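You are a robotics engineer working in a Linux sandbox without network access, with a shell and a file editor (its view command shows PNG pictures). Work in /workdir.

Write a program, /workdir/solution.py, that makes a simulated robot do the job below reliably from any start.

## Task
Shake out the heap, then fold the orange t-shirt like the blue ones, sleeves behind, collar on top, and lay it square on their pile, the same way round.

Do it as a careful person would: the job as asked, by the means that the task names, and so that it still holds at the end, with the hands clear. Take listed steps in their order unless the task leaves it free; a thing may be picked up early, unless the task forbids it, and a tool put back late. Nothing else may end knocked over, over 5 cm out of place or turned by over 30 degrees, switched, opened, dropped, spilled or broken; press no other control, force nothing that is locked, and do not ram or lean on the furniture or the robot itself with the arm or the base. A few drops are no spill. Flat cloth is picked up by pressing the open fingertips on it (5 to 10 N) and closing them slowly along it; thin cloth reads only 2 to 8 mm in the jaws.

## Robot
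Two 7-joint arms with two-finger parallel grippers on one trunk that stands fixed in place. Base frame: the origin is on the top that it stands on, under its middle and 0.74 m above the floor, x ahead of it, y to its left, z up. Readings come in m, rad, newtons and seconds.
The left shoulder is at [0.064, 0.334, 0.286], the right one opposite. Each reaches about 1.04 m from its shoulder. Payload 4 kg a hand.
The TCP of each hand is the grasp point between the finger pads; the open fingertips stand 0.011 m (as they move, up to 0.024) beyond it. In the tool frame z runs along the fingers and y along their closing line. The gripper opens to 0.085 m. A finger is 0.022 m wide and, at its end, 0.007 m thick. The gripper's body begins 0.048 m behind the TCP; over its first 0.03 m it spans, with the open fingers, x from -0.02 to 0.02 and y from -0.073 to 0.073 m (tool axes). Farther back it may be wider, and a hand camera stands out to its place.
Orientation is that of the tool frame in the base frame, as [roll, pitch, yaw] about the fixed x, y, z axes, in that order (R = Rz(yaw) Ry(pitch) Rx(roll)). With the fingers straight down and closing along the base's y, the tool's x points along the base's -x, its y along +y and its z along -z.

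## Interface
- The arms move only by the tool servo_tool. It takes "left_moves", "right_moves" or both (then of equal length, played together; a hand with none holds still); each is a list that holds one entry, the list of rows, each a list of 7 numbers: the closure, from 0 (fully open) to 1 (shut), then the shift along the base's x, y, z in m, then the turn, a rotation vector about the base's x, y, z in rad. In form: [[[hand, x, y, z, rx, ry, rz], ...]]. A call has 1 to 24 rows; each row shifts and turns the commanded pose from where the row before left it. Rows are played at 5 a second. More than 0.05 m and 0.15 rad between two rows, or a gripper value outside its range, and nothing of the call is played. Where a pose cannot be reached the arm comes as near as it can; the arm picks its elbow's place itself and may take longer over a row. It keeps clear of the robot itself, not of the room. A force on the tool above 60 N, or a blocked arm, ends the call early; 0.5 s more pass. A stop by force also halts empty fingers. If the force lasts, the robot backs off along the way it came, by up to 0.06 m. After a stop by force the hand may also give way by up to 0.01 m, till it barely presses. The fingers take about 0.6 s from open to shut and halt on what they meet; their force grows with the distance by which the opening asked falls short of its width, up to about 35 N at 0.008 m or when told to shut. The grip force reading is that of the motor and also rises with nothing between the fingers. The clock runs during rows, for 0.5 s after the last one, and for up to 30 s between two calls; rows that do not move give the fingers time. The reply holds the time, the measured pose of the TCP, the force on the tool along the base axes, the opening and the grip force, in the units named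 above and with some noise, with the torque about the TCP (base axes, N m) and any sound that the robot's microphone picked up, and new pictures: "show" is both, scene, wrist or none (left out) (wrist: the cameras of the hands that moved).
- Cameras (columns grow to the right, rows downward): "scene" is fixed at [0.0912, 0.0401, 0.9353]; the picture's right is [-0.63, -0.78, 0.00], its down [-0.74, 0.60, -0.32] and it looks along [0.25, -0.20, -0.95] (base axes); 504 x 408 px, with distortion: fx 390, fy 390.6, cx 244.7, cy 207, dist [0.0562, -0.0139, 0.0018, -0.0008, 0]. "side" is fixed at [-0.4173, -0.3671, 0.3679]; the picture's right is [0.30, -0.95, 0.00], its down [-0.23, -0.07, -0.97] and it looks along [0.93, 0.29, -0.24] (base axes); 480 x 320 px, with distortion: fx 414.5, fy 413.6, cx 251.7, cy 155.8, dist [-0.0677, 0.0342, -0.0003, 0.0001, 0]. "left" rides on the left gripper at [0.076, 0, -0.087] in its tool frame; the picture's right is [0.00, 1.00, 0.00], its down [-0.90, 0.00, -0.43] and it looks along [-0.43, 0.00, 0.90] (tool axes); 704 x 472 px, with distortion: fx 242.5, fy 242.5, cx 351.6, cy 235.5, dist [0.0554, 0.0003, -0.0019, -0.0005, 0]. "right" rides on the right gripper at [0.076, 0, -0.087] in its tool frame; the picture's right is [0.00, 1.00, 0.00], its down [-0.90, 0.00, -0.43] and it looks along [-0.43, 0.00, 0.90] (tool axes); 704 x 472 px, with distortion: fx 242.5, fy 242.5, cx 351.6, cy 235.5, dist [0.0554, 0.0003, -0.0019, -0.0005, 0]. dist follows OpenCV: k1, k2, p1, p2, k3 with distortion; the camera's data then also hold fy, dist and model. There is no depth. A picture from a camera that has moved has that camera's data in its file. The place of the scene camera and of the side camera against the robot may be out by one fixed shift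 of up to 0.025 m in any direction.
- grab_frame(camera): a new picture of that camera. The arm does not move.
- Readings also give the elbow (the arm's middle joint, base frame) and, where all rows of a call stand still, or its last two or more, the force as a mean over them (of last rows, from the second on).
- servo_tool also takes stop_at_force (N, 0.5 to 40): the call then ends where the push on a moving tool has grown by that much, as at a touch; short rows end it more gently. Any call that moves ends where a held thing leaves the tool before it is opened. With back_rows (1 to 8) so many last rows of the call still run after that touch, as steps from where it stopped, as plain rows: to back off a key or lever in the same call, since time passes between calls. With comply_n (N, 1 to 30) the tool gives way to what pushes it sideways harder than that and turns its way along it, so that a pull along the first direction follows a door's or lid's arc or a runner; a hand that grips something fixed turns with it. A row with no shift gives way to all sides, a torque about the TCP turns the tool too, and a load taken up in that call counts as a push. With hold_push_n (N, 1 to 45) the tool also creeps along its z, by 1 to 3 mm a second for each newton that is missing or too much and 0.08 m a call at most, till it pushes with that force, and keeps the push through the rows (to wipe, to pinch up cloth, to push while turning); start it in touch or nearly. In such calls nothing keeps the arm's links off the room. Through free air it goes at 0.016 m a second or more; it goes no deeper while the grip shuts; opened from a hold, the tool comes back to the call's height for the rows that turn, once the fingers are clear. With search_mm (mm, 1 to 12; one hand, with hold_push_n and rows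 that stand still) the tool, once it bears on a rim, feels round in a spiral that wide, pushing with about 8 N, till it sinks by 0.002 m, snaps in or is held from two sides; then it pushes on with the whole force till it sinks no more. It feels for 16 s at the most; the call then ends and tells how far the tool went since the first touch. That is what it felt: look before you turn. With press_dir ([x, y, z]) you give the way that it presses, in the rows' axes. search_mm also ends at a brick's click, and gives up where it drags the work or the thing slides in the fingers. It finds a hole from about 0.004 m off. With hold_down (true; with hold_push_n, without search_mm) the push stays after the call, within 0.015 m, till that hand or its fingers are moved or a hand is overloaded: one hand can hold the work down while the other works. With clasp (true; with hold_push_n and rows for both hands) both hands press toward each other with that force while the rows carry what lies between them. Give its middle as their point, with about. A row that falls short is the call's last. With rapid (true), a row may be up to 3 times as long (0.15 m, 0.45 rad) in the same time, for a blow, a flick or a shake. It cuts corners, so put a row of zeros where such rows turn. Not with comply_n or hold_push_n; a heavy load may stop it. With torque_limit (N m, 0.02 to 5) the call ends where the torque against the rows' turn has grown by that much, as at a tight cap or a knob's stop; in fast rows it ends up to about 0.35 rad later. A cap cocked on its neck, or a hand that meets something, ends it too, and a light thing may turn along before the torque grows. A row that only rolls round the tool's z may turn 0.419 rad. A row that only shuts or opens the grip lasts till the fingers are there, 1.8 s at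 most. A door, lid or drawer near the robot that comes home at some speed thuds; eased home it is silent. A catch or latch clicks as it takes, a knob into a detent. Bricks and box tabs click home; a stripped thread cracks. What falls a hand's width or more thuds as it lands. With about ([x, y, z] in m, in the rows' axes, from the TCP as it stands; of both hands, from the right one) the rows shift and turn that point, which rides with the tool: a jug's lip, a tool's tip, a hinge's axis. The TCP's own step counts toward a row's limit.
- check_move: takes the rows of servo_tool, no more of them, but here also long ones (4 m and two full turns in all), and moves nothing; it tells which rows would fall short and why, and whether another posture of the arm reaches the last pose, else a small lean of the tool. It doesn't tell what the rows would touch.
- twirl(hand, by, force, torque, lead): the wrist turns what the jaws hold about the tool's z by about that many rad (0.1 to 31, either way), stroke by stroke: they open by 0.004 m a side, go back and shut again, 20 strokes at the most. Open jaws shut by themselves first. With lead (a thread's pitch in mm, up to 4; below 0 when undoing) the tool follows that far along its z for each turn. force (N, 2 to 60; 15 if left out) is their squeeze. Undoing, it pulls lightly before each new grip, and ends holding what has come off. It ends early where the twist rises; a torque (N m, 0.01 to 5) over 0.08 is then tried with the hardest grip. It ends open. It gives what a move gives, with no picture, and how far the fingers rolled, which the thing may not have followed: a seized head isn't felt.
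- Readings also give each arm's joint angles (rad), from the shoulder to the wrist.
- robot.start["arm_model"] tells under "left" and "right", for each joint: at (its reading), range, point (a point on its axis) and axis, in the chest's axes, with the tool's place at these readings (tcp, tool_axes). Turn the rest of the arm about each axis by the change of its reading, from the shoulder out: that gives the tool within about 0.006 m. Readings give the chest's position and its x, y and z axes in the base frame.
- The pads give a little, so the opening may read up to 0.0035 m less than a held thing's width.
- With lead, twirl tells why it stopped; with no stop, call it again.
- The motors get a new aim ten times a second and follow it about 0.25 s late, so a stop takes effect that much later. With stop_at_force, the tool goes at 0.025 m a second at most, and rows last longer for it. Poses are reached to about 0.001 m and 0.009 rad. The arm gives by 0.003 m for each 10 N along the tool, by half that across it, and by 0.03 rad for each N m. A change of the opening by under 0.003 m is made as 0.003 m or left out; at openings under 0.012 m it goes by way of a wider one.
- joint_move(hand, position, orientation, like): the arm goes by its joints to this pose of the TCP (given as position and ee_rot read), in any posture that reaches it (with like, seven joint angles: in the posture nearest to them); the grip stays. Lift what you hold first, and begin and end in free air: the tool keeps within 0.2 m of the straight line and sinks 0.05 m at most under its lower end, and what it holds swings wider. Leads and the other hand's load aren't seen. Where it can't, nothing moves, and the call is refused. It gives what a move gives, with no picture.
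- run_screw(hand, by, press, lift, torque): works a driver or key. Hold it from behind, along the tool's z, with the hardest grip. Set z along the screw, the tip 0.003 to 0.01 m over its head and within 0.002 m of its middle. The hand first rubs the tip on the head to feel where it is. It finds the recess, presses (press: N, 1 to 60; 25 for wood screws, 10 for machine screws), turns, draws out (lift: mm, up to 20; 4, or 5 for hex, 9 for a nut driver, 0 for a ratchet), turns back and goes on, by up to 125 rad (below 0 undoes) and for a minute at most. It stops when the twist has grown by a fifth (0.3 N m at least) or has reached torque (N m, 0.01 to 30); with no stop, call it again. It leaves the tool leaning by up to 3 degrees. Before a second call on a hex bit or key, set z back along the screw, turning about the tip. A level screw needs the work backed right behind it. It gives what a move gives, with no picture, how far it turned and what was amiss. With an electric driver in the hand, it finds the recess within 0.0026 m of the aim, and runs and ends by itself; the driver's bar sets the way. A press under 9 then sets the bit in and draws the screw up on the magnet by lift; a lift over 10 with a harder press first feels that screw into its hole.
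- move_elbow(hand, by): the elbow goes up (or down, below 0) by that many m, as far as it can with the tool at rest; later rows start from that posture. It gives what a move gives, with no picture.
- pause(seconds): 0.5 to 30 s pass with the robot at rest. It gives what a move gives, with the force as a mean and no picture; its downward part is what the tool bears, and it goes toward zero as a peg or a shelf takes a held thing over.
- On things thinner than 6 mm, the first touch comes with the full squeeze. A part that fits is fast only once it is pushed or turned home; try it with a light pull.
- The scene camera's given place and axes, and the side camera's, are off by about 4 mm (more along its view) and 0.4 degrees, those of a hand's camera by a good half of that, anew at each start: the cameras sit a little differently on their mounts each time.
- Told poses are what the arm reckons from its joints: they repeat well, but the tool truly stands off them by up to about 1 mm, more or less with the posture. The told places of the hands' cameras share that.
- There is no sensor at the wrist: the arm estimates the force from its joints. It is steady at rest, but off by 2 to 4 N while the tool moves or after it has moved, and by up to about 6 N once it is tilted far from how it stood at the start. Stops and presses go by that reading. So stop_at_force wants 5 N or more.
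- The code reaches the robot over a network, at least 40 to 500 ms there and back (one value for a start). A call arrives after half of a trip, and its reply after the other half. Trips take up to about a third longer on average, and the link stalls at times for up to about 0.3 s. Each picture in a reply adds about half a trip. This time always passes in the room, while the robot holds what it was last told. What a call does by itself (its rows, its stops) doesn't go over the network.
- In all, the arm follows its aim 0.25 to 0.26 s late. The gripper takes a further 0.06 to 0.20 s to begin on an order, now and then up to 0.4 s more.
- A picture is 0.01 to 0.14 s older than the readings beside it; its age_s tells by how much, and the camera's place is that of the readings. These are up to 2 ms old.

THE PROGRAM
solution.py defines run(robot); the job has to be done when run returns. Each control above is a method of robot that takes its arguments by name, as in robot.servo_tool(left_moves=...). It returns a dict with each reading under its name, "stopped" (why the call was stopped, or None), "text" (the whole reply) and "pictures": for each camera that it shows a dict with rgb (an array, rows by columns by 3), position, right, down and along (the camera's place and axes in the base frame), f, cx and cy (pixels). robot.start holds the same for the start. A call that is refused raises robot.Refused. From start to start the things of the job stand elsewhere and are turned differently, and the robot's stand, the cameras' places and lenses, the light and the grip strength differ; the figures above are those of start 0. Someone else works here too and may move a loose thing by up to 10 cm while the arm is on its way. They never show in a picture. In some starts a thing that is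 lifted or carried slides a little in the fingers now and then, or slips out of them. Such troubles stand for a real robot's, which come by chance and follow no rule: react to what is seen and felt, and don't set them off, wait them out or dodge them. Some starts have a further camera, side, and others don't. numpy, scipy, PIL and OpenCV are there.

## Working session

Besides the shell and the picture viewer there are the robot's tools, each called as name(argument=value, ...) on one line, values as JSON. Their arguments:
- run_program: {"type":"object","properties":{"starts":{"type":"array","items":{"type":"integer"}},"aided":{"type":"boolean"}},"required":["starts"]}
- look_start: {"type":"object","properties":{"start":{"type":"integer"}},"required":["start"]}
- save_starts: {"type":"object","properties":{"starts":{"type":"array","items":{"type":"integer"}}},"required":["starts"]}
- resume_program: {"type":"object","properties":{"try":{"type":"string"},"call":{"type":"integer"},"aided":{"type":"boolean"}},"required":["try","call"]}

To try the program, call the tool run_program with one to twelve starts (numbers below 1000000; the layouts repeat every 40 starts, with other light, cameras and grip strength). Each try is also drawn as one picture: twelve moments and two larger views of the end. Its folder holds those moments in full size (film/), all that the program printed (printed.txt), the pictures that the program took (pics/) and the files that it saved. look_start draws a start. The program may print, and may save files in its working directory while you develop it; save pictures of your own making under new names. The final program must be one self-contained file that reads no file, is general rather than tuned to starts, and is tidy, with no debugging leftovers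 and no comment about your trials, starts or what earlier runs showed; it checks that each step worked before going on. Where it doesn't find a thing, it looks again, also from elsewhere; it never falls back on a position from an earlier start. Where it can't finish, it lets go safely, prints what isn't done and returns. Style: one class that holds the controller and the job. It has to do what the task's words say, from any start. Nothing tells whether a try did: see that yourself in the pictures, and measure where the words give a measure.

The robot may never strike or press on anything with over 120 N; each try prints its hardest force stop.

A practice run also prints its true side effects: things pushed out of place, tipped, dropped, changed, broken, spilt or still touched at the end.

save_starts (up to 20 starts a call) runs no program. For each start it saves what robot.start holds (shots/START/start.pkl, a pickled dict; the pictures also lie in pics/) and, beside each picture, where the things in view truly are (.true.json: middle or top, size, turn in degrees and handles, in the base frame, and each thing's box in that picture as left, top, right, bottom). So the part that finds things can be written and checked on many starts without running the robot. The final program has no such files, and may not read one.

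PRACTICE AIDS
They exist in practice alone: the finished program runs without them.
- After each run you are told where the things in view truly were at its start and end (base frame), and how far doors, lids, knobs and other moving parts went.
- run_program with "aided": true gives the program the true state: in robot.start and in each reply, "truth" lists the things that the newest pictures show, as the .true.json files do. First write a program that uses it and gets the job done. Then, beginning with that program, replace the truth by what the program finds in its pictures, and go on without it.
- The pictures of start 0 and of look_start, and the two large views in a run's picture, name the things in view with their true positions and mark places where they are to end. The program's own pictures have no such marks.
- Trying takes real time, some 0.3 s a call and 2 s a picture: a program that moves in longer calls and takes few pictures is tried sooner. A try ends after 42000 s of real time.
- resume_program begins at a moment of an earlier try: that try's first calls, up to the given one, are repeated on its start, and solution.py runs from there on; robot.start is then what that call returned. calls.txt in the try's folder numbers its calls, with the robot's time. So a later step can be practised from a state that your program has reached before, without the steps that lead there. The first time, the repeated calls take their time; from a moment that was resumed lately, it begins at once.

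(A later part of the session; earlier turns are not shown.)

```bash
cd /workdir; cat dev/p/6_job.py
```

```text
    # Spreading the shirt

    @staticmethod
    def tip(cloth, point, inset=0.018, gap=0.05, leeway=0.026):
        near = cloth.points[norm(cloth.points - point, axis=1) < 0.06]
        out = unit(point - near.mean(0))
        return Spot(point - inset * out, heading(out), False, gap, leeway)

    @staticmethod
    def tips(cloth, origin):
        """The points of the shirt that stick out, those farthest from an origin first."""
        points = cloth.outline[cv2.convexHull(cloth.outline.astype(np.float32),
                                              returnPoints=False)[:, 0]]
        found = []
        for point in points[np.argsort(-norm(points - origin, axis=1))]:
            if all(norm(point - other) > 0.05 for other in found):
                found.append(point)
        return found

    @staticmethod
    def flap(cloth, held):
        """What sticks out most from the side of a shirt that hung from a point, if anything."""
        body = despeckled(cloth.mask, 0.034)
        depth = norm(cloth.points - held, axis=1)
        lengths = (CELL * ndimage.distance_transform_edt(~body)[cloth.mask]
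                   * (depth > 0.13) * (depth < depth.max() - 0.07))
        return cloth.points[lengths.argmax()] if body.any() and lengths.max() > 0.006 else None

    @staticmethod
    def hem_spots(cloth, corners):
        along = unit(corners[1] - corners[0])
        out = left_of(along) * np.sign(left_of(along) @ (corners[0] - cloth.points.mean(0)))
        spots = []
        for corner, inward in zip(corners, (along, -along)):
            points = local(corner + 0.024 * inward, out, cloth.points)
            edge = points[(abs(points[:, 0]) < 0.008) & (abs(points[:, 1]) < 0.06), 1]
            depth = 0.026 - (edge.max() if len(edge) else 0)
            spots.append(Spot(corner + 0.024 * inward - depth * out, heading(out), True, 0.036))
        return spots

    def released_corners(self, cloth, lay):
        """The corners of the hem that the hands have just laid down, if they lie clear."""
        corners = [self.tip_near(cloth, place(lay.end, lay.drag, (0.15 * x, 0.02)),
                                 unit(place(0, lay.drag, (x, 1)))) for x in (1, -1)]
        found = all(corner is not None for corner in corners)
        return corners if found and 0.22 < norm(corners[0] - corners[1]) < 0.35 else None

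    def lays_since(self, holds):
        """The holds used since the last of some kinds."""
        return list(itertools.takewhile(lambda hold: hold not in holds,
                                        (laid.hold for laid in reversed(self.lays))))

    def offers(self, cloth):
        """The ways to take the shirt next, each with a cost for the work that then remains.

        What hangs lowest from any point is a corner or a cuff, and what hangs lowest from
        that lies diagonally opposite. Held by these ends, the shirt opens but for one fold.
        Only the collar and the hem lead to each other; a sleeve between them is the way out.
        """
        hold, lay = self.last or (None, None)
        held = cloth.points.mean(0) if lay is None else lay.end + 0.3 * bool(hold.span) * lay.drag
        tips = self.tips(cloth, held)[:5]
        for tip in tips:
            shorter = norm(tips[0] - held) - norm(tip - held)
            yield 200 + 300 * shorter, BY_ONE_TIP, [self.tip(cloth, tip, 0.016, leeway=0.052)]
        if lay is None:
            return
        if hold == BY_ONE_TIP and cdist(cloth.outline, cloth.outline).max() < 0.43:
            flap = self.flap(cloth, held)
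            if flap is not None:
                yield 180, BY_A_FLAP, [self.tip(cloth, flap, 0.016)]

        first = self.tips(cloth, tips[0])[0]
        ends = first, self.tips(cloth, first)[0]
        shape = self.recognise(cloth, lay.drag) if hold.span else None
        doubt = 300 * max(0.9 - shape.match, 0) if shape else 0
        tries = len(self.lays_since([BY_THE_ENDS]))
        if norm(ends[0] - ends[1]) > 0.44 - 0.008 * max(tries - 4, 0) * (shape is None):
            yield (100 + 50 * self.lays_since(ROPES).count(BY_THE_ENDS) + doubt, BY_THE_ENDS,
                   [self.tip(cloth, end) for end in ends])
        if hold == TO_CHANGE_HANDS and not (shape.match > 0.85 and shape.corners):
            if corners := self.released_corners(cloth, lay):
                shape = Shape(0.85, area(cloth.star) > 0.0003, corners, None)
        if shape and shape.match > 0.83:
            yield from self.opening_offers(cloth, shape)

    def opening_offers(self, cloth, shape):
        """The ways to take a shirt whose cuffs or corners are known.

        Its shoulders tend to roll under unless it has hung from the sleeves just before the hem.
        """
        hold, lay = self.last
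        used = self.lays_since([*ROPES, BY_THE_ENDS])
        doubt = 300 * max(0.9 - shape.match, 0)
        face_up = shape.face_up
        if face_up is None:
            face_up = bool(hold == BY_THE_SLEEVES and lay.side < 0)
        order = slice(None, None, -1 if face_up else 1)
        if shape.cuffs:
            yield (45 + 40 * used.count(BY_THE_SLEEVES) + doubt, BY_THE_SLEEVES,
                   [self.tip(cloth, cuff, 0.022, 0.06) for cuff in shape.cuffs[order]])
        if shape.corners:
            square = BY_THE_SLEEVES in self.lays_since([*ROPES, BY_THE_ENDS, BY_THE_HEM])
            cost = (95 * (not square) + 70 * (area(cloth.mask) < 0.088)
                    + 60 * used.count(BY_THE_HEM) + doubt)
            spots = self.hem_spots(cloth, shape.corners[order])
            yield cost + 30 * face_up, BY_THE_HEM, spots
            yield cost + 35 + 30 * used.count(TO_CHANGE_HANDS), TO_CHANGE_HANDS, spots

    def choose_lay(self, cloth):
        """The cheapest offer and its plan.

        So that setbacks do not recur, they blur the costs and add to those of missed spots.
        """
        offers = []
        for cost, hold, spots in self.offers(cloth):
            cost += 100 * any(norm(spot.point - point) < 0.03
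                              for spot in spots for point in self.missed)
            offers.append((cost + self.random.uniform(0, 10 * self.setbacks), hold, spots))
        least, best = np.inf, None
        for cost, hold, spots in sorted(offers, key=lambda offer: offer[0]):
            if cost + 5 < least:
                plan = self.plan_lay(hold, spots)
                if plan.spots and cost + plan.cost < least:
                    least, best = cost + plan.cost, (hold, plan)
        if best is None:
            raise Setback("the shirt lies out of reach")
        return best

    def spread(self):
        """Shake the shirt out and lay it down till it is flat and face down, with room to fold."""
        cloth = self.look()
        while self.reading["t"] < TIME_LIMIT:
            hold, plan = self.choose_lay(cloth)
            cloth = self.lay(cloth, hold, plan)
            if hold == BY_THE_HEM:
                flat = self.fit_flat(cloth, self.fit_flat(cloth, -plan.choice.drag).ahead)
                side = self.free_side(cloth.points.mean(0), flat.ahead)
                if (self.is_flat(cloth, flat, side)
                        and self.fold_costs(cloth.points, flat, [side])[0] < IMPOSSIBLE):
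                    return cloth, flat, side
        raise Setback("the shirt does not lie flat")

    def is_flat(self, cloth, flat, side):
        """Whether the shirt lies face down, sleeves and shoulders out, less strictly each time.

        The side that is not the free one may lean on the pile.
        """
        leniency = min(self.lays_since(ROPES).count(BY_THE_HEM) - 1, 3)
        x, y = (local(flat.hem, flat.ahead, cloth.points) * (side, 1)).T
        halves = np.array([x, 0.025 * self.meets_pile(cloth) - x])
        return (area(cloth.star) < 0.0003 and flat.share > 0.94 - 0.03 * leniency
                and halves.max(1).min() > 0.16 - 0.002 * leniency
                and (halves + y - y.max()).max(1).min() > 0.082 - 0.005 * leniency)

    def fold_costs(self, points, flat, sides=(1, -1)):
        """The costs of folding in sides of a flat shirt, and of stacking it."""
        plans = [self.plan_side(points, flat, side) for side in sides] + [self.plan_stack(flat)]
        return [plan.cost if plan else IMPOSSIBLE for plan in plans]

    # Folding

    @staticmethod
    def edge_spot(flat, point, out, gap, leeway=0.0):
        """A spot at an edge, given in the shirt's axes."""
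        return Spot(place(flat.hem, flat.ahead, point), heading(place(0, flat.ahead, out)), True,
                    gap, leeway)

    @staticmethod
    def swing(spots, grasps, choice, further=(0, 0)):
        """Ways that fold pinched spots over, about the fold line or one `further` in.

        The hands rise and sink as fast as they advance, so that the fold rolls into place.
        """
        flat, side = choice
        inward = side * left_of(flat.ahead)
        ways = {}
        for hand, extra in zip(spots, further):
            grasp = grasps[hand]
            pinched = grasp[XY] - 0.022 * grasp[LEAN]
            column, row = local(flat.hem, flat.ahead, pinched)
            flap = max(side * column - fold_line(row) + 0.0055 + extra, 0.0125)
            apex = min(0.5 + 0.007 / flap, 0.7)
            low, high = grasp[Z] + 0.015, max(flap + 0.025, grasp[Z] + 0.017)
            shares, heights = np.array([
                (0, low), (apex / 2, (low + high) / 2), (apex, high), (apex, high),
                ((apex + 1) / 2, (high + 0.037) / 2 + 0.1 * flap), (1, 0.037)]).T
            end = moved(grasp, pinched + 2 * flap * inward, lean=0.3 * inward)
            ways[hand] = moved(grasp + np.outer(shares, end - grasp), z=heights)
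        return ways

    def plan_side(self, points, flat, side):
        """How to fold in what lies beyond the fold line on one side; None if nothing does."""
        x, y = (local(flat.hem, flat.ahead, points) * (side, 1)).T
        beyond = x > fold_line(y) + 0.024
        rows = []
        if np.sum(beyond & (y < 0.2)) > 10:
            rows.append(max(y[beyond].min(), -0.005) + 0.022)
        if np.sum(beyond & (y >= 0.2)) > 10:
            rows.append(y[np.argmax((x + 0.4 * y) * beyond * (y >= 0.2))] - 0.024)
        if len(rows) == 2 and rows[1] - rows[0] < 0.13:
            del rows[0]
        spots = []
        for row in rows:
            flap = max(x[abs(y - row) < 0.008].max() - 0.026 - fold_line(row), 0.005)
            spots.append(self.edge_spot(flat, (side * (fold_line(row) + flap), row), (side, 0),
                                        0.036, np.clip(flap - 0.04, 0.013, 0.039)))
        return self.plan(spots, lambda hands: [(0, (flat, side))], self.swing) if spots else None

    def fold_over(self, plan):
        """Swing what the hands hold over, and back and over again if the fold lies amiss."""
        grasps, further = dict(self.at), np.zeros(len(plan.spots))
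        ways = self.swing(plan.spots, grasps, plan.choice, further)
        self.follow(ways, step=0.025)
        for _ in range(2):
            errors = np.array([self.overhang(hand, *plan.choice) for hand in plan.spots])
            better = np.clip(further + np.clip(errors, -0.01, 0.015), -0.012, 0.02)
            if abs(better - further).max() < 0.005:
                return
            further, back = better, {hand: way[-2:0:-1] for hand, way in ways.items()}
            ways = self.swing(plan.spots, grasps, plan.choice, further)
            self.follow({hand: np.vstack([back[hand], way[2:]]) for hand, way in ways.items()},
                        step=0.025)

    def look_at_flat(self, flat):
        """Find the shirt, and make sure that its middle still lies where it should."""
        cloth = self.look(place(flat.hem, flat.ahead, [(0, 0), (0, LENGTH)]))
        middle = list(itertools.product((-0.05, 0, 0.05), np.linspace(0.03, 0.35, 8)))
        if lookup(cloth.mask, place(flat.hem, flat.ahead, middle)).mean() < 0.85:
            raise Setback("the shirt no longer lies flat")
        return cloth

    def fold_side(self, cloth, flat, side):
        """Fold one side in, with its sleeve, till nothing of it is left outside."""
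        for _ in range(3):
            plan = self.plan_side(cloth.points, flat, side)
            if plan is None:
                break
            self.pinch(cloth, plan)
            try:
                self.fold_over(plan)
                self.smooth_out(plan.spots, 0.016 * side * left_of(flat.ahead))
            except Setback:
                self.let_go(lay_out=False)
            cloth = self.look_at_flat(flat)
        return cloth

    @staticmethod
    def slide(spots, grasps, choice):
        """Ways that draw the shirt along the table from one set of axes to another.

        A hand that pulls the way it has pinched goes farther by what its pinch has gathered.
        """
        flat, goal = choice
        across = left_of(goal.ahead)
        shares, rises = np.array([(0.05, 0.008), (0.5, 0.01), (0.95, 0.01), (1, 0.005)]).T
        ways = {}
        for hand, spot in spots.items():
            grasp = grasps[hand]
            end = moved(grasp, place(goal.hem, goal.ahead, local(flat.hem, flat.ahead, grasp[XY]))
                        + 0.016 * (towards(spot.out) @ across) * across,
                        yaw=grasp[YAW] + wrap(heading(goal.ahead) - heading(flat.ahead)))
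            ways[hand] = moved(grasp + np.outer(shares, end - grasp), z=grasp[Z] + rises)
        return ways

    def plan_slide(self, cloth, flat, side, unfolded):
        """How to draw the shirt by a folded side to where the `unfolded` ones lie clear.

        The shoulder is pinched from its end, since a pinch from the side would lift the sleeve.
        """
        x, y = RIM.T
        outline = np.c_[np.where(np.isin(np.sign(x), unfolded), x,
                                 np.clip(x, -fold_line(y), fold_line(y))), y]
        hip, shoulder = side * (self.side_edge(cloth, flat, side, (0.06, 0.35)) - (0.026, 0.022))
        row = self.end_edge(cloth, flat, [shoulder])[0] - 0.036
        spots = [self.edge_spot(flat, (hip, 0.06), (side, 0), 0.036),
                 self.edge_spot(flat, (shoulder, row), (0, 1), 0.046)]
        held = np.array([(hip + side * 0.016, 0.06), (shoulder, row)])
        options = []
        for distance, slant, turn in itertools.product(
                np.arange(0.03, 0.14, 0.02), np.linspace(-0.6, 0.6, 5),
                np.linspace(-0.24, 0.24, 7)):
            ahead = towards(heading(flat.ahead) + turn)
            middle = place(flat.hem, flat.ahead, (side * distance, 0.2 + slant * distance))
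            goal = Flat(middle - 0.2 * ahead, ahead, flat.share)
            points, ends = (place(goal.hem, goal.ahead, part) for part in (outline, held))
            cost = (excess(0.035 - self.pile_distance(points).min(), 0.012)
                    + self.clutter(points).max() + self.footing(ends).sum()
                    + 150 * distance ** 2 + 8 * slant ** 2 + 40 * turn ** 2)
            if abs(turn) * 0.2 < distance and cost < IMPOSSIBLE:
                ease = min(sum(lookup(self.ease[hand][0], end) for hand, end in zip(order, ends))
                           for order in ORDERS)
                grasps = self.grasp_choices(dict(zip(HANDS, self.shoulder_spots(goal))))
                rough = cost + ease + min(40, *(each for each, _ in grasps))
                options.append((rough, cost, goal, points))
        options.sort(key=lambda option: option[0])
        choices = [(cost + np.minimum(self.fold_costs(points, goal, unfolded), 40).sum(),
                    (flat, goal)) for _, cost, goal, points in options[:12]]
        return self.plan(spots, lambda hands: choices, self.slide)

    def draw_aside(self, cloth, flat, side, unfolded=()):
        """Slide the shirt to a better place, if that can be done. Returns it with its axes."""
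        plan = self.plan_slide(cloth, flat, side, unfolded)
        if plan.spots is None:
            return cloth, flat
        self.pinch(cloth, plan)
        self.follow(self.slide(plan.spots, self.at, plan.choice), step=0.025)
        self.release({hand: 0.018 * towards(spot.out) for hand, spot in plan.spots.items()},
                     gap=0.042)
        cloth = self.look_at_flat(plan.choice[1])
        return cloth, self.fit_fold(cloth, plan.choice[1], side)

    def fold_sides(self, cloth, flat, side):
        """Fold both sides in, the free one first. Returns the strip that is left, and its axes.

        Drawing the shirt clear of the pile in between also pulls its other side flat.
        """
        cloth = self.fold_side(cloth, flat, side)
        flat = self.fit_fold(cloth, flat, side)
        if self.meets_pile(cloth):
            cloth, flat = self.draw_aside(cloth, flat, side, [-side])
        if self.fold_costs(cloth.points, flat, [-side])[0] > 50:
            cloth, flat = self.draw_aside(cloth, flat, side, [-side])
        for each in (-side, side):
            cloth = self.fold_side(cloth, flat, each)
        if self.plan_stack(self.fit_strip(cloth, flat)).cost > 35:
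            cloth, flat = self.draw_aside(cloth, flat, -side)
        strip = self.fit_strip(cloth, flat)
        if strip.share < 0.85 or area(cloth.star) > 0.001:
            raise Setback("the sides are not folded in evenly")
        return cloth, strip

    # Stacking

    def stack_path(self, row, neck):
        """The path of the shoulders, pinched at a row of the strip, as it is laid on the pile.

        The hem lands where it leaves just enough cloth to reach the far edge and, from
        there, the near one.
        """
        edge = self.pile.size[1] / 2
        landing, end = neck - 3 * edge - 0.041, edge - (neck - row) + 0.023
        path = [(landing, row + 0.075, 0), (landing, row + 0.045, 0),
                (-edge - 0.022, row - 0.135, 0), (-edge + 0.045, row - 0.17, 0),
                (end - 0.075, 0.143, -0.1), (end - 0.03, 0.083, -0.2), (end, 0.036, -0.3)]
        return np.array(path) + (0, PILE_HEIGHT, 0)

    def lay_on_pile(self):
        return Lay(self.pile.centre, -self.pile.collar, 1)

    def stack_ways(self, spots, grasps, choice):
        """Ways that peel the strip off the table, carry it to the pile and lay it down."""
        path, peel = choice
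        span = norm(spots["left"].point - spots["right"].point) + 0.004
        down = self.hang_poses(spots, grasps, self.lay_on_pile(), span, None, path)
        shares, rises = np.array([(0, 0.06), (0.6, 0.55), (1, 1)]).T
        up = {hand: moved(np.tile(grasp, (3, 1)), grasp[XY] + np.outer(shares, peel),
                          grasp[Z] + rises * (path[0, 1] - grasp[Z]))
              for hand, grasp in grasps.items()}
        over = self.carry({hand: up[hand][-1] for hand in HANDS},
                          {hand: down[hand][0] for hand in HANDS})
        return {hand: np.vstack([up[hand], over[hand][2:-1], down[hand]]) for hand in HANDS}

    def shoulder_spots(self, strip, grip=SHOULDER_GRIP):
        return [self.edge_spot(strip, grip * (side, 1), (0.1 * side, 1), 0.072) for side in (-1, 1)]

    def plan_stack(self, strip, grip=SHOULDER_GRIP, neck=LENGTH):
        path = self.stack_path(grip[1], neck)
        choices = [(cost, (path, -peel * strip.ahead))
                   for cost, peel in ((0, 0.26), (3, 0.18), (7, 0.1))]
        return self.plan(self.shoulder_spots(strip, grip), lambda hands: choices, self.stack_ways)

    def double_over(self, ways):
        """Lay the hanging strip out to the far edge of the pile, and back over itself.

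        A hem end that lands over a side of the pile is lifted and landed farther in.
        """
        def go(stations, shifts):
            aside = place(0, self.pile.collar, np.outer(shifts, (1, 0)))
            self.follow({hand: moved(way[stations], way[stations, XY] + aside)
                         for hand, way in ways.items()}, step=0.033)

        half, shift = self.pile.size[0] / 2, 0.0
        for retries in (2, 1, 0):
            go([1, 2], (shift, 0.6 * shift))
            left, right = self.landed()
            if not retries or max(-left, right) < half + 0.004:
                break
            before, shift = shift, np.clip(shift - (left + right) / 2, -0.03, 0.03)
            go([1, 0, 0], (before, before, shift))
            self.reading = self.robot.pause(seconds=1.0)
        cover = np.clip((min(left, -half) + max(right, half)) / 2, -0.008, 0.008)
        go([3, 4, 5, 6], (0.4 * shift, cover, cover, cover))

    def stack(self, cloth, strip):
        """Hang the strip from its shoulders and fold it in half as it is laid on the pile."""
        x, y = local(strip.hem, strip.ahead, cloth.points).T
        column = np.clip(abs(np.percentile(x[y > y.max() - 0.09], (1, 99))).mean() - 0.022,
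                         0.066, 0.078)
        row = self.end_edge(cloth, strip, (-column, column)).mean() - 0.058
        self.find_pile(self.pile.centre)
        plan = self.plan_stack(strip, np.array([column, row]), y.max())
        self.pinch(cloth, plan)
        ways, path = self.stack_ways(plan.spots, self.at, plan.choice), plan.choice[0]
        self.follow({hand: way[:1 - len(path)] for hand, way in ways.items()}, step=0.04)
        self.raise_elbows()
        self.reading = self.robot.pause(seconds=1.0)
        span = self.stretch(2 * column + 0.004)
        lay = self.lay_on_pile()
        self.double_over(self.hang_poses(plan.spots, plan.grasps, lay, span, None, path))
        self.smooth_out(HANDS, 0.065 * self.pile.collar)

    def look_at_pile(self):
        corners = np.array([(-0.5, -0.5), (0.5, 0.5)]) * self.pile.size
        return self.look(place(self.pile.centre, self.pile.collar, corners), PILE_HEIGHT + 0.012)

    def margins(self, cloth):
        """How far the shirt reaches beyond the pile, along its sides, its fold and its collar."""
        x, y = local(self.pile.centre, self.pile.collar, cloth.points).T
        rows = abs(y - np.linspace(-0.085, 0.065, 7)[:, None]) < 0.004
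        columns = abs(x - np.linspace(-0.06, 0.06, 5)[:, None]) < 0.004
        halves = np.array([x < 0, x > 0])
        side, end = self.pile.size / 2
        return ((rows * -x).max(1) - side, (rows * x).max(1) - side,
                (columns * -y).max(1) - end, (halves * y).max(1) - end)

    def is_neat(self, cloth):
        """Whether the shirt covers the pile and no more, with its print as on the others.

        While there is time to do it again, it has to be well within the tolerance.
        """
        if area(cloth.star) < 0.0025:
            return False
        limit = np.interp(self.reading["t"], (600, LAST_RESTART), (0.017, 0.021))
        left, right, fold, collar = self.margins(cloth)
        misses = np.r_[left, right, fold, collar, self.pile_distance(cloth.outline).max()]
        sizes = np.r_[left + right, fold.max() + collar.max()]
        x, y = local(self.pile.centre, self.pile.collar, GRID[cloth.star].mean(0))
        beside = self.blue_mask(cloth.view) & ~grown(cloth.mask, 0.03)
        return (abs(misses).max() < limit and abs(sizes).max() < limit + 0.004
                and abs(x) < limit + 0.002 and y < -0.02 and area(beside) < 0.0005)

    def do_job(self):
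        if self.pile is None:
            self.survey()
        while True:
            self.stack(*self.fold_sides(*self.spread()))
            if self.is_neat(self.look_at_pile()):
                return
            if self.reading["t"] > LAST_RESTART:
                print("The shirt lies folded on the pile, but not squarely.")
                return

    def attempt(self, step, *arguments):
        """Take a step. Returns what went wrong, if anything."""
        try:
            step(*arguments)
        except (Setback, self.robot.Refused, ValueError) as setback:
            return setback
        return None

    def work(self):
        """Do the job, starting over after a setback for as long as there is time."""
        while setback := self.attempt(self.do_job):
            self.attempt(self.let_go)
            self.setbacks += 1
            if self.reading["t"] > TIME_LIMIT or self.setbacks > 20:
                print(f"The shirt is not neatly folded on the pile: {setback}.")
                break
        self.attempt(self.play, {hand: [moved(here, z=max(here[Z], 0.25))]
                                 for hand, here in self.at.items()})


def run(robot):
    ShirtFolder(robot).work()
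```

```bash
cd /workdir; cat dev/p/3_vision.py
```

```text
    # Seeing

    def view(self, camera, height=None):
        """Take a picture, redraw it from above and sort its colours."""
        picture = self.robot.grab_frame(camera=camera)["pictures"][camera]
        eye = np.array(picture["position"], float)
        level = self.ground(GRID) + 0.005 if height is None else np.full(GRID.shape[:2], height)
        rays = np.dstack([GRID, level]) - eye
        x, y, depth = (rays @ np.array(picture[axis]) for axis in ("right", "down", "along"))
        x, y = x / np.maximum(depth, 0.01), y / np.maximum(depth, 0.01)
        k1, k2, p1, p2, k3 = picture.get("dist", np.zeros(5))
        r2 = np.minimum(x * x + y * y, 4)
        scale = 1 + r2 * (k1 + r2 * (k2 + r2 * k3))
        column = (x * scale + 2 * p1 * x * y + p2 * (r2 + 2 * x * x)) * picture["f"] + picture["cx"]
        row = ((y * scale + 2 * p2 * x * y + p1 * (r2 + 2 * y * y))
               * picture.get("fy", picture["f"]) + picture["cy"])
        rows, columns = picture["rgb"].shape[:2]
        seen = (r2 < 4) & (column > 2) & (column < columns - 3) & (row > 2) & (row < rows - 3)
        seen &= ~self.hidden(camera, eye, rays[::4, ::4])
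        if height is None:
            for z in (PILE_HEIGHT / 2, PILE_HEIGHT):
                passes = eye[XY] + rays[..., XY] * (z - eye[Z]) / rays[..., 2:]
                seen &= (level > z) | (self.pile_distance(passes) > -0.003)
        rgb = cv2.remap(picture["rgb"], column.astype(np.float32), row.astype(np.float32),
                        cv2.INTER_LINEAR)
        foot = eye[XY] - rays[..., XY] * eye[Z] / np.minimum(rays[..., 2:], -0.01)
        return self.sort_colours(camera, rgb, seen, lookup(self.edge_distance, foot) > 0.01)

    def sort_colours(self, camera, rgb, seen, inland):
        """Sort cells by their colour against that of the table.

        Bright light pales the shirt to the colour of the floor, so the limit for orange
        goes lower than that only inland, where there is table behind it.
        """
        shade = np.log(cv2.GaussianBlur(rgb, (3, 3), 0) + 8.0)
        colour = np.dstack([shade[..., 0] - shade[..., 1], shade[..., 2] - shade[..., 1],
                            shade[..., 1]])
        green = seen & (colour[..., 0] < -0.06) & (colour[..., 1] < 0.02) & (shade[..., 1] > 4)
        if green.sum() < 500:
            green = np.ones_like(seen)
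        tint = self.tint.setdefault(camera, np.median(colour[green][:, :2], 0))
        level = np.median(colour[green][:, 2])
        red, blue, light = np.moveaxis(colour - [*tint, level], -1, 0)
        warmth = red - blue
        seen = seen & ~grown(despeckled((light < -0.6) & (abs(warmth) < 0.3), 0.004), 0.004)
        warm = warmth[~grown(~(seen & inland & (warmth > 0.15)), 0.008)]
        pale = np.percentile(warm, 10) if len(warm) else 0.5
        orange = seen & (warmth > np.where(inland, np.clip(0.55 * pale, 0.15, 0.42),
                                           np.clip(0.8 * pale, 0.42, 0.55)))
        white = (seen & ~orange & (warmth > -0.42) & (red > 0.08)
                 & (light > min(0.2, np.log(240) - level)))
        table = seen & ~orange & (abs(red) < 0.11) & (abs(blue) < 0.11)
        return View(rgb, warmth, seen, table, orange, seen & (warmth < -0.2), white)

    def hidden(self, camera, eye, rays):
        """The cells that the robot hides from a camera."""
        balls = [STAND]
        for hand in HANDS:
            arm = np.c_[self.limbs(hand, self.at[hand]), ARM_RADII]
            balls.append(arm[len(HAND_BALLS):] if hand == camera else arm)
        balls = np.concatenate(balls)
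        offsets = balls[:, :3] - eye
        along = unit(rays) @ offsets.T
        blocked = (along > 0) & ((offsets ** 2).sum(1) - along ** 2 < balls[:, 3] ** 2)
        return np.kron(blocked.any(-1), np.ones((4, 4), bool))

    def hold_camera_over(self, centre, points=None, height=0.55):
        """Bring a hand's camera over a place and park the other hand. Returns the hand."""
        choices = []
        for hand, turn, tilt, drop in itertools.product(
                HANDS, np.arange(-1.5, 1.6, 0.5), (0, 0.2), (0, 0.05, 0.1, 0.15)):
            yaw = heading(centre - SHOULDER[hand][XY]) + turn
            ahead = towards(yaw)
            offset = (height - drop) * np.tan(0.13 - tilt) - CAMERA_OUT + CAMERA_UP * tilt
            goal = pose(centre + ahead * offset, height - drop - CAMERA_UP - CAMERA_OUT * tilt,
                        yaw, -ahead * tilt)
            depth = 0 if points is None else np.ptp(points @ ahead)
            cost = (self.strain(hand, goal[None])[0] + 12 * drop + 3 * tilt + 8 * depth
                    + 0.3 * abs(turn) + self.tangle_with_parked(hand, goal))
            choices.append((cost, hand, goal))
        _, hand, goal = min(choices, key=lambda choice: choice[0])
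        self.travel({hand: goal, OTHER[hand]: self.parked(OTHER[hand])})
        for each in HANDS:
            self.square_arm(each)
        self.play({hand: [self.at[hand]]})
        return hand

    def tangle_with_parked(self, hand, goal):
        poses = {hand: goal, OTHER[hand]: self.parked(OTHER[hand])}
        return self.crowding(poses["left"][None], poses["right"][None])[0, 0]

    @staticmethod
    def table_top(views):
        """The outline of the table in all views, less the floor that the first two see in it."""
        top = hull(np.any([largest(despeckled(view.table, 0.012)) for view in views], 0)
                   | (norm(GRID, axis=-1) < 0.06))
        seen, known = np.any([
            (view.seen, view.table | view.blue | grown(largest(despeckled(
                view.orange & ~grown(~top, 0.02), 0.006)), 0.03)) for view in views[:2]], 0)
        floor = despeckled(seen & ~known, 0.004) & grown(~top, 0.06)
        return ndimage.binary_fill_holes(largest(top & ~floor))

    def survey(self):
        """Find the table top, the heap and the pile."""
        for hand in HANDS:
            self.square_arm(hand)
        for reach, spread in ((0.38, 0.28), (0.3, 0.2), (0.42, 0.4)):
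            self.travel({hand: pose((reach, spread * SIDE[hand]), 0.44) for hand in HANDS})
            self.play({"left": [self.at["left"]]})
            views = [self.view(hand, 0.0) for hand in HANDS]
            self.travel({hand: self.parked(hand) for hand in HANDS})
            views.append(self.view("scene", 0.0))
            top = self.table_top(views)
            heap, pile = (max((largest(despeckled(getattr(view, colour) & top, 0.006))
                               for view in views), key=area) for colour in ("orange", "blue"))
            if area(heap) > 0.003 and area(pile) > 0.003:
                self.edge_distance = CELL * (ndimage.distance_transform_edt(top)
                                             - ndimage.distance_transform_edt(~top))
                self.ease = {hand: self.ease_map(hand) for hand in HANDS}
                self.centre = GRID[heap].mean(0)
                if self.find_pile(GRID[pile].mean(0)):
                    return
        raise Setback("the heap or the pile is not to be seen")

    def find_pile(self, near):
        """Measure the pile from straight above, unless a part of it is covered.

        Its print lies at the end of the fold, opposite the collar.
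        """
        for _ in range(3):
            view = self.view(self.hold_camera_over(near, height=0.48), PILE_HEIGHT - 0.006)
            blue = self.blue_mask(view)
            if area(blue) < 0.003:
                continue
            centre, sides, angle = cv2.minAreaRect(GRID[blue].astype(np.float32))
            centre, offset = np.array(centre), norm(centre - near)
            near = centre
            star = largest(despeckled(view.white & hull(blue), 0.004))
            if offset < 0.04:
                if not (star.any() and 0.175 < min(sides) < 0.21 < max(sides) < 0.26):
                    return False
                collar = towards(np.radians(angle + 90 * (sides[1] > sides[0])))
                collar *= np.sign(collar @ (centre - GRID[star].mean(0)))
                self.pile = Pile(centre, collar, np.sort(sides) + PILE_RIM)
                self.edge_distance = np.maximum(self.edge_distance,
                                                0.025 - self.pile_distance(GRID))
                self.places.clear()
                return True
        return False

    def pile_distance(self, points):
        """How far points lie outside the pile; negative on it."""
        if self.pile is None:
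            return np.ones(points.shape[:-1])
        beyond = abs(local(self.pile.centre, self.pile.collar, points)) - self.pile.size / 2
        return norm(np.maximum(beyond, 0), axis=-1) + np.minimum(beyond.max(-1), 0)

    def ground(self, points):
        return PILE_HEIGHT * (self.pile_distance(points) < 0)

    def shirt_mask(self, view):
        """The shirt, and its print if that shows."""
        orange = despeckled(view.orange & (self.edge_distance > -0.004), 0.002)
        labels, count = ndimage.label(despeckled(view.white & hull(largest(orange)), 0.002))
        star = np.zeros_like(orange)
        for label in range(1, count + 1):
            patch = labels == label
            rim = grown(patch, 0.008) & ~grown(patch, 0.002)
            if rim.any() and orange[rim].mean() > 0.4 and view.blue[rim].mean() < 0.08:
                star |= patch
        mask = largest(orange | (grown(star, 0.004) & hull(largest(orange))))
        return ndimage.binary_fill_holes(mask), star

    def look(self, expected=None, height=None):
        """Find the shirt, from more than one place if a part of it is out of sight."""
        centre = self.centre if expected is None else expected.mean(0)
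        merged = None
        for attempt in range(5):
            view = self.view(self.hold_camera_over(centre, expected), height)
            if not attempt and self.pile_has_moved(view):
                self.find_pile(GRID[self.blue_mask(view)].mean(0))
                view = self.view(self.hold_camera_over(centre, expected), height)
            if merged is not None:
                fill = view.seen & ~merged.seen
                view = View(np.where(fill[..., None], view.rgb, merged.rgb),
                            *(np.where(fill, new, old) for new, old in zip(view[1:], merged[1:])))
            mask, star = self.shirt_mask(view)
            if area(mask) < 0.004:
                merged, expected = None, None
                centre = np.array([0.28, 0.2 * (attempt % 3 - 1)])
                continue
            unseen = grown(mask, 0.006) & ~view.seen & (UPRIGHT_DISTANCE > 0.09)
            self.centre = GRID[mask].mean(0)
            if merged is not None or (area(unseen) < 2e-4 and norm(self.centre - centre) < 0.1):
                outline = GRID[mask & ~ndimage.binary_erosion(mask)]
                return Cloth(mask, GRID[mask], outline, star, view)
            if norm(self.centre - centre) < 0.1:
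                merged, centre = view, (GRID[unseen].mean(0) + self.centre) / 2
            else:
                centre = self.centre
        raise Setback("the shirt is not to be seen")

    def blue_mask(self, view):
        return largest(despeckled(view.blue & (self.edge_distance > 0), 0.004))

    def pile_has_moved(self, view):
        distance = self.pile_distance(GRID)
        return area(self.blue_mask(view)) > 0.003 and (
            area(self.blue_mask(view) & (distance > 0.045)) > 0.001
            or area(despeckled(view.table & (distance < -0.025), 0.004)) > 0.001)

    def still_there(self, cloth, hand, point):
        """Whether a hovering hand sees the shirt where it lay before."""
        view = self.view(hand)
        inside = ~grown(~cloth.mask, 0.02) & (norm(GRID - point, axis=-1) < 0.2)
        return area(despeckled(inside & (view.table | view.blue), 0.004)) < 0.0005

    # Recognising how the shirt lies

    @staticmethod
    def thumbnail(mask, spot, ahead):
        """A coarse picture of a mask around a cell, with a direction upward."""
        axes = 4 * np.array([-left_of(ahead), ahead])[:, ::-1].T
        warp = np.c_[axes, np.array(spot)[::-1] - axes @ [39.5, 39.5]]
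        flags = cv2.INTER_LINEAR | cv2.WARP_INVERSE_MAP
        soft = cv2.blur(mask.astype(np.float32), (5, 5))
        return cv2.warpAffine(soft, warp, (80, 80), flags=flags).ravel()

    def folded_shapes(self):
        """The outlines of the shirt folded once, along any line, and where that line is."""
        pictures, layouts = [], []
        for normal in towards(np.radians(np.arange(0, 360, 5))):
            extent = (OUTLINE @ normal).max()
            for flap in np.arange(0, extent - normal @ (0, LENGTH / 2), 0.015):
                origin = normal * (extent - flap)
                outline = local(origin, normal, OUTLINE) / CELL
                picture = np.zeros((280, 480), np.uint8)
                for mirror in (1, -1):
                    cells = outline * (-1, mirror) + (240, 280)
                    cv2.fillPoly(picture, [np.int32(cells * 16)], 1, shift=4)
                moments = cv2.moments(picture)
                row, column = np.array([moments["m01"], moments["m10"]]) / moments["m00"]
                pictures.append(self.thumbnail(picture, (row, column), np.array([1.0, 0.0])))
                layouts.append((origin, normal, np.array([240 - column, row - 280]) * CELL))
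        return np.array(pictures), layouts

    def recognise(self, cloth, drag):
        """Match the shirt, just laid down along a direction, to one folded once.

        Its corners and its cuffs, left before right as seen from above, are None where one
        is covered, and so is the face that is up where the flap may cover the print.
        """
        pictures, layouts = self.shapes
        centre = cloth.points.mean(0)
        aheads = towards(heading(drag) + np.radians(np.arange(-20, 21, 2.5)))
        seen = np.array([self.thumbnail(cloth.mask, (centre - GRID[0, 0]) / CELL, ahead)
                         for ahead in aheads])
        common = pictures @ seen.T
        match = common / ((pictures ** 2).sum(1)[:, None] + (seen ** 2).sum(1) - common)
        starred = area(cloth.star) > 0.0003
        if starred:
            stars = np.array([self.folded(layout, STAR) for layout in layouts])
            found = local(centre, aheads, GRID[cloth.star].mean(0))
            match -= np.maximum(cdist(stars, found) - 0.045, 0)
        index, turn = np.unravel_index(match.argmax(), match.shape)
        origin, normal, _ = layout = layouts[index]

        def at(point):
            return place(centre, aheads[turn], self.folded(layout, point))

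        def covered(point):
            twin = point - 2 * ((point - origin) @ normal) * normal
            return cv2.pointPolygonTest(OUTLINE.astype(np.float32), tuple(twin), True)

        def landmarks(points, least, most):
            found = []
            for point in points:
                inside = point + 0.06 * unit(np.array([0, 0.23]) - point)
                tip = self.tip_near(cloth, at(point), unit(at(point) - at(inside)))
                if tip is None or covered(point) > 0.028:
                    return None
                found.append(tip)
            return found if least < norm(found[0] - found[1]) < most else None

        face_up = None if covered(STAR) > 0 else False
        if starred or self.print_peeps_out(cloth):
            face_up = bool((STAR - origin) @ normal < 0.02)
        return Shape(match[index, turn], face_up,
                     landmarks(CORNERS, 0.19, 0.345), landmarks(CUFFS, 0.15, 0.53))

    def print_peeps_out(self, cloth):
        inside = ~grown(~cloth.mask, 0.008) & (self.edge_distance > 0.02) & ~cloth.view.table
        warmth = cloth.view.warmth[inside & cloth.view.seen]
        return np.sum(warmth < 0.62 * np.percentile(warmth, 10)) >= 6

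    @staticmethod
    def folded(layout, points):
        """Where points of the flat shirt come to lie, from the middle of the folded one."""
        origin, normal, middle = layout
        points = local(origin, normal, points)
        points[..., 1] = -abs(points[..., 1])
        return points - middle

    @staticmethod
    def tip_near(cloth, point, outward):
        """The point of the outline that sticks out farthest near a place, if it is a tip."""
        near = cloth.outline[norm(cloth.outline - point, axis=1) < 0.055]
        if not len(near):
            return None
        tip = near[np.argmax(near @ outward)]
        sharp = area(norm(cloth.points - tip, axis=1) < 0.03) < 0.46 * np.pi * 0.03 ** 2
        return tip if sharp else None

    def meets_pile(self, cloth):
        return self.pile_distance(cloth.outline).min() < 0.02

    def free_side(self, middle, ahead):
        """1 or -1 as the right or the left side of the shirt is turned away from the pile."""
        return 1 if local(middle, ahead, self.pile.centre)[0] < 0 else -1

    def fit_flat(self, cloth, collar):
        """Bend the outline of the flat shirt onto the one seen.

        Returns the middle of the hem, the direction to the collar and the share of the
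        outline that is where it should be, but for the sleeves and a side against the pile.
        """
        samples = RIM[(RIM[:, 1] < 0.22) | (abs(RIM[:, 0]) < 0.115)]
        if self.meets_pile(cloth):
            side = self.free_side(cloth.points.mean(0), collar)
            samples = samples[(samples[:, 0] * side > -0.06) | (samples[:, 1] < 0.03)]

        def basis(points):
            x, y = points[:, 0], points[:, 1] - LENGTH / 2
            return np.c_[np.ones_like(x), x, y, 5 * x * y, 5 * y * y]

        start = place(cloth.points.mean(0), collar, samples - (0, 0.21))
        rigid = np.linalg.lstsq(basis(samples), start, rcond=None)[0]
        terms, stiffness = rigid, np.diag([0, 0.02, 0.02, 0.05, 0.05])
        for reach in np.geomspace(0.04, 0.008, 40):
            guess = basis(samples) @ terms
            distances = cdist(guess, cloth.outline)
            nearest, miss = cloth.outline[distances.argmin(1)], distances.min(1)
            visible = (lookup(self.edge_distance, guess) > 0.004) & lookup(cloth.view.seen, guess)
            weighted = basis(samples).T * visible / (1 + (miss / reach) ** 4)
            prior = np.vstack([terms[0], unit(terms[1:3]), np.zeros((2, 2))])
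            terms = np.linalg.solve(weighted @ basis(samples) + stiffness,
                                    weighted @ nearest + stiffness @ prior)
        hem, waist, neck = basis(np.array([(0, 0), (0, 0.13), (0, LENGTH)])) @ terms
        ahead = unit(neck - waist)
        sizes = norm(terms[1:3], axis=1)
        share = np.mean(miss[visible] < 0.012) * (0.9 < sizes.min() and sizes.max() < 1.1)
        return Flat(neck + ahead * ((hem - neck) @ ahead), ahead, share)

    @staticmethod
    def side_edge(cloth, flat, side, rows, width=0.008):
        """How far out the shirt reaches on one side, around each of some rows."""
        x, y = local(flat.hem, flat.ahead, cloth.points).T
        return np.array([(side * x)[abs(y - row) < width].max() for row in rows])

    @staticmethod
    def end_edge(cloth, flat, columns):
        """How far the shirt reaches at the end of its collar, around each of some columns."""
        x, y = local(flat.hem, flat.ahead, cloth.points).T
        return np.array([y[abs(x - column) < 0.008].max() for column in columns])

    def fit_fold(self, cloth, flat, side):
        """The axes of the shirt, from the edge of a side that is folded in.

        Where too little is folded in, half of that is left to make the strip wider.
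        """
        rows = np.linspace(0.05, 0.33, 8)
        errors = self.side_edge(cloth, flat, side, rows, 0.016) - fold_line(rows)
        slope, offset = np.polyfit(rows, errors, 1)
        if abs(slope) > 0.2 or abs(offset + 0.2 * slope) > 0.04:
            raise Setback("a side is not folded in straight")
        spare = np.median(errors[:4] + self.side_edge(cloth, flat, -side, rows[:4])) - HALF_WIDTH
        offset -= np.clip(spare / 2, 0, 0.01)
        return Flat(place(flat.hem, flat.ahead, (side * offset, 0)),
                    unit(place(0, flat.ahead, (side * slope, 1))), flat.share)

    def fit_strip(self, cloth, flat):
        """The axes of the shirt with its sides folded in, and the share of it that is even."""
        y = local(flat.hem, flat.ahead, cloth.points)[:, 1]
        rows = np.linspace(y.min() + 0.04, y.max() - 0.07, 14)
        right, left = (self.side_edge(cloth, flat, side, rows, 0.004) for side in (1, -1))
        slope, offset = np.polyfit(rows, (right - left) / 2, 1)
        hem = np.percentile(y, 2) - 0.004
        even = abs(right + left - 2 * fold_line(rows - hem)) < 0.029
        return Flat(place(flat.hem, flat.ahead, (offset + slope * hem, hem)),
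                    unit(place(0, flat.ahead, (slope, 1))),
                    even.mean() * (abs(y.max() - hem - LENGTH) < 0.04))

    def overhang(self, hand, flat, side):
        """How far outside the fold line the fold is seen, beside the hand that is making it."""
        view = self.view(hand, 0.014)
        rows = local(flat.hem, flat.ahead, self.at[hand][XY])[1] + np.arange(-0.07, 0.071, 0.01)
        columns = np.arange(0.05, 0.17, CELL)
        found = []
        for row in rows[(rows > 0.015) & (rows < 0.375)]:
            cells = place(flat.hem, flat.ahead, np.c_[side * columns, np.full(len(columns), row)])
            edge = columns[lookup(view.orange, cells)].max(initial=0)
            if edge and lookup(view.table, cells)[columns < edge + 0.014].any():
                found.append(edge + 0.004 - fold_line(row))
        return np.median(found) if len(found) > 1 else 0.0

    def landed(self):
        """How far the hem end reaches to the left and right of the middle of the pile."""
        views = [self.view(hand, PILE_HEIGHT + 0.008) for hand in HANDS]
        x, y = np.moveaxis(local(self.pile.centre, self.pile.collar, GRID), -1, 0)
        shirt = (np.any([view.orange for view in views], 0)
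                 & np.all([view.orange | ~view.seen for view in views], 0))
        shirt = largest(despeckled(shirt & (abs(x) < 0.16) & (abs(y - 0.075) < 0.06), 0.004))
        return np.percentile(x[shirt], (0.5, 99.5)) if shirt.any() else np.zeros(2)
```

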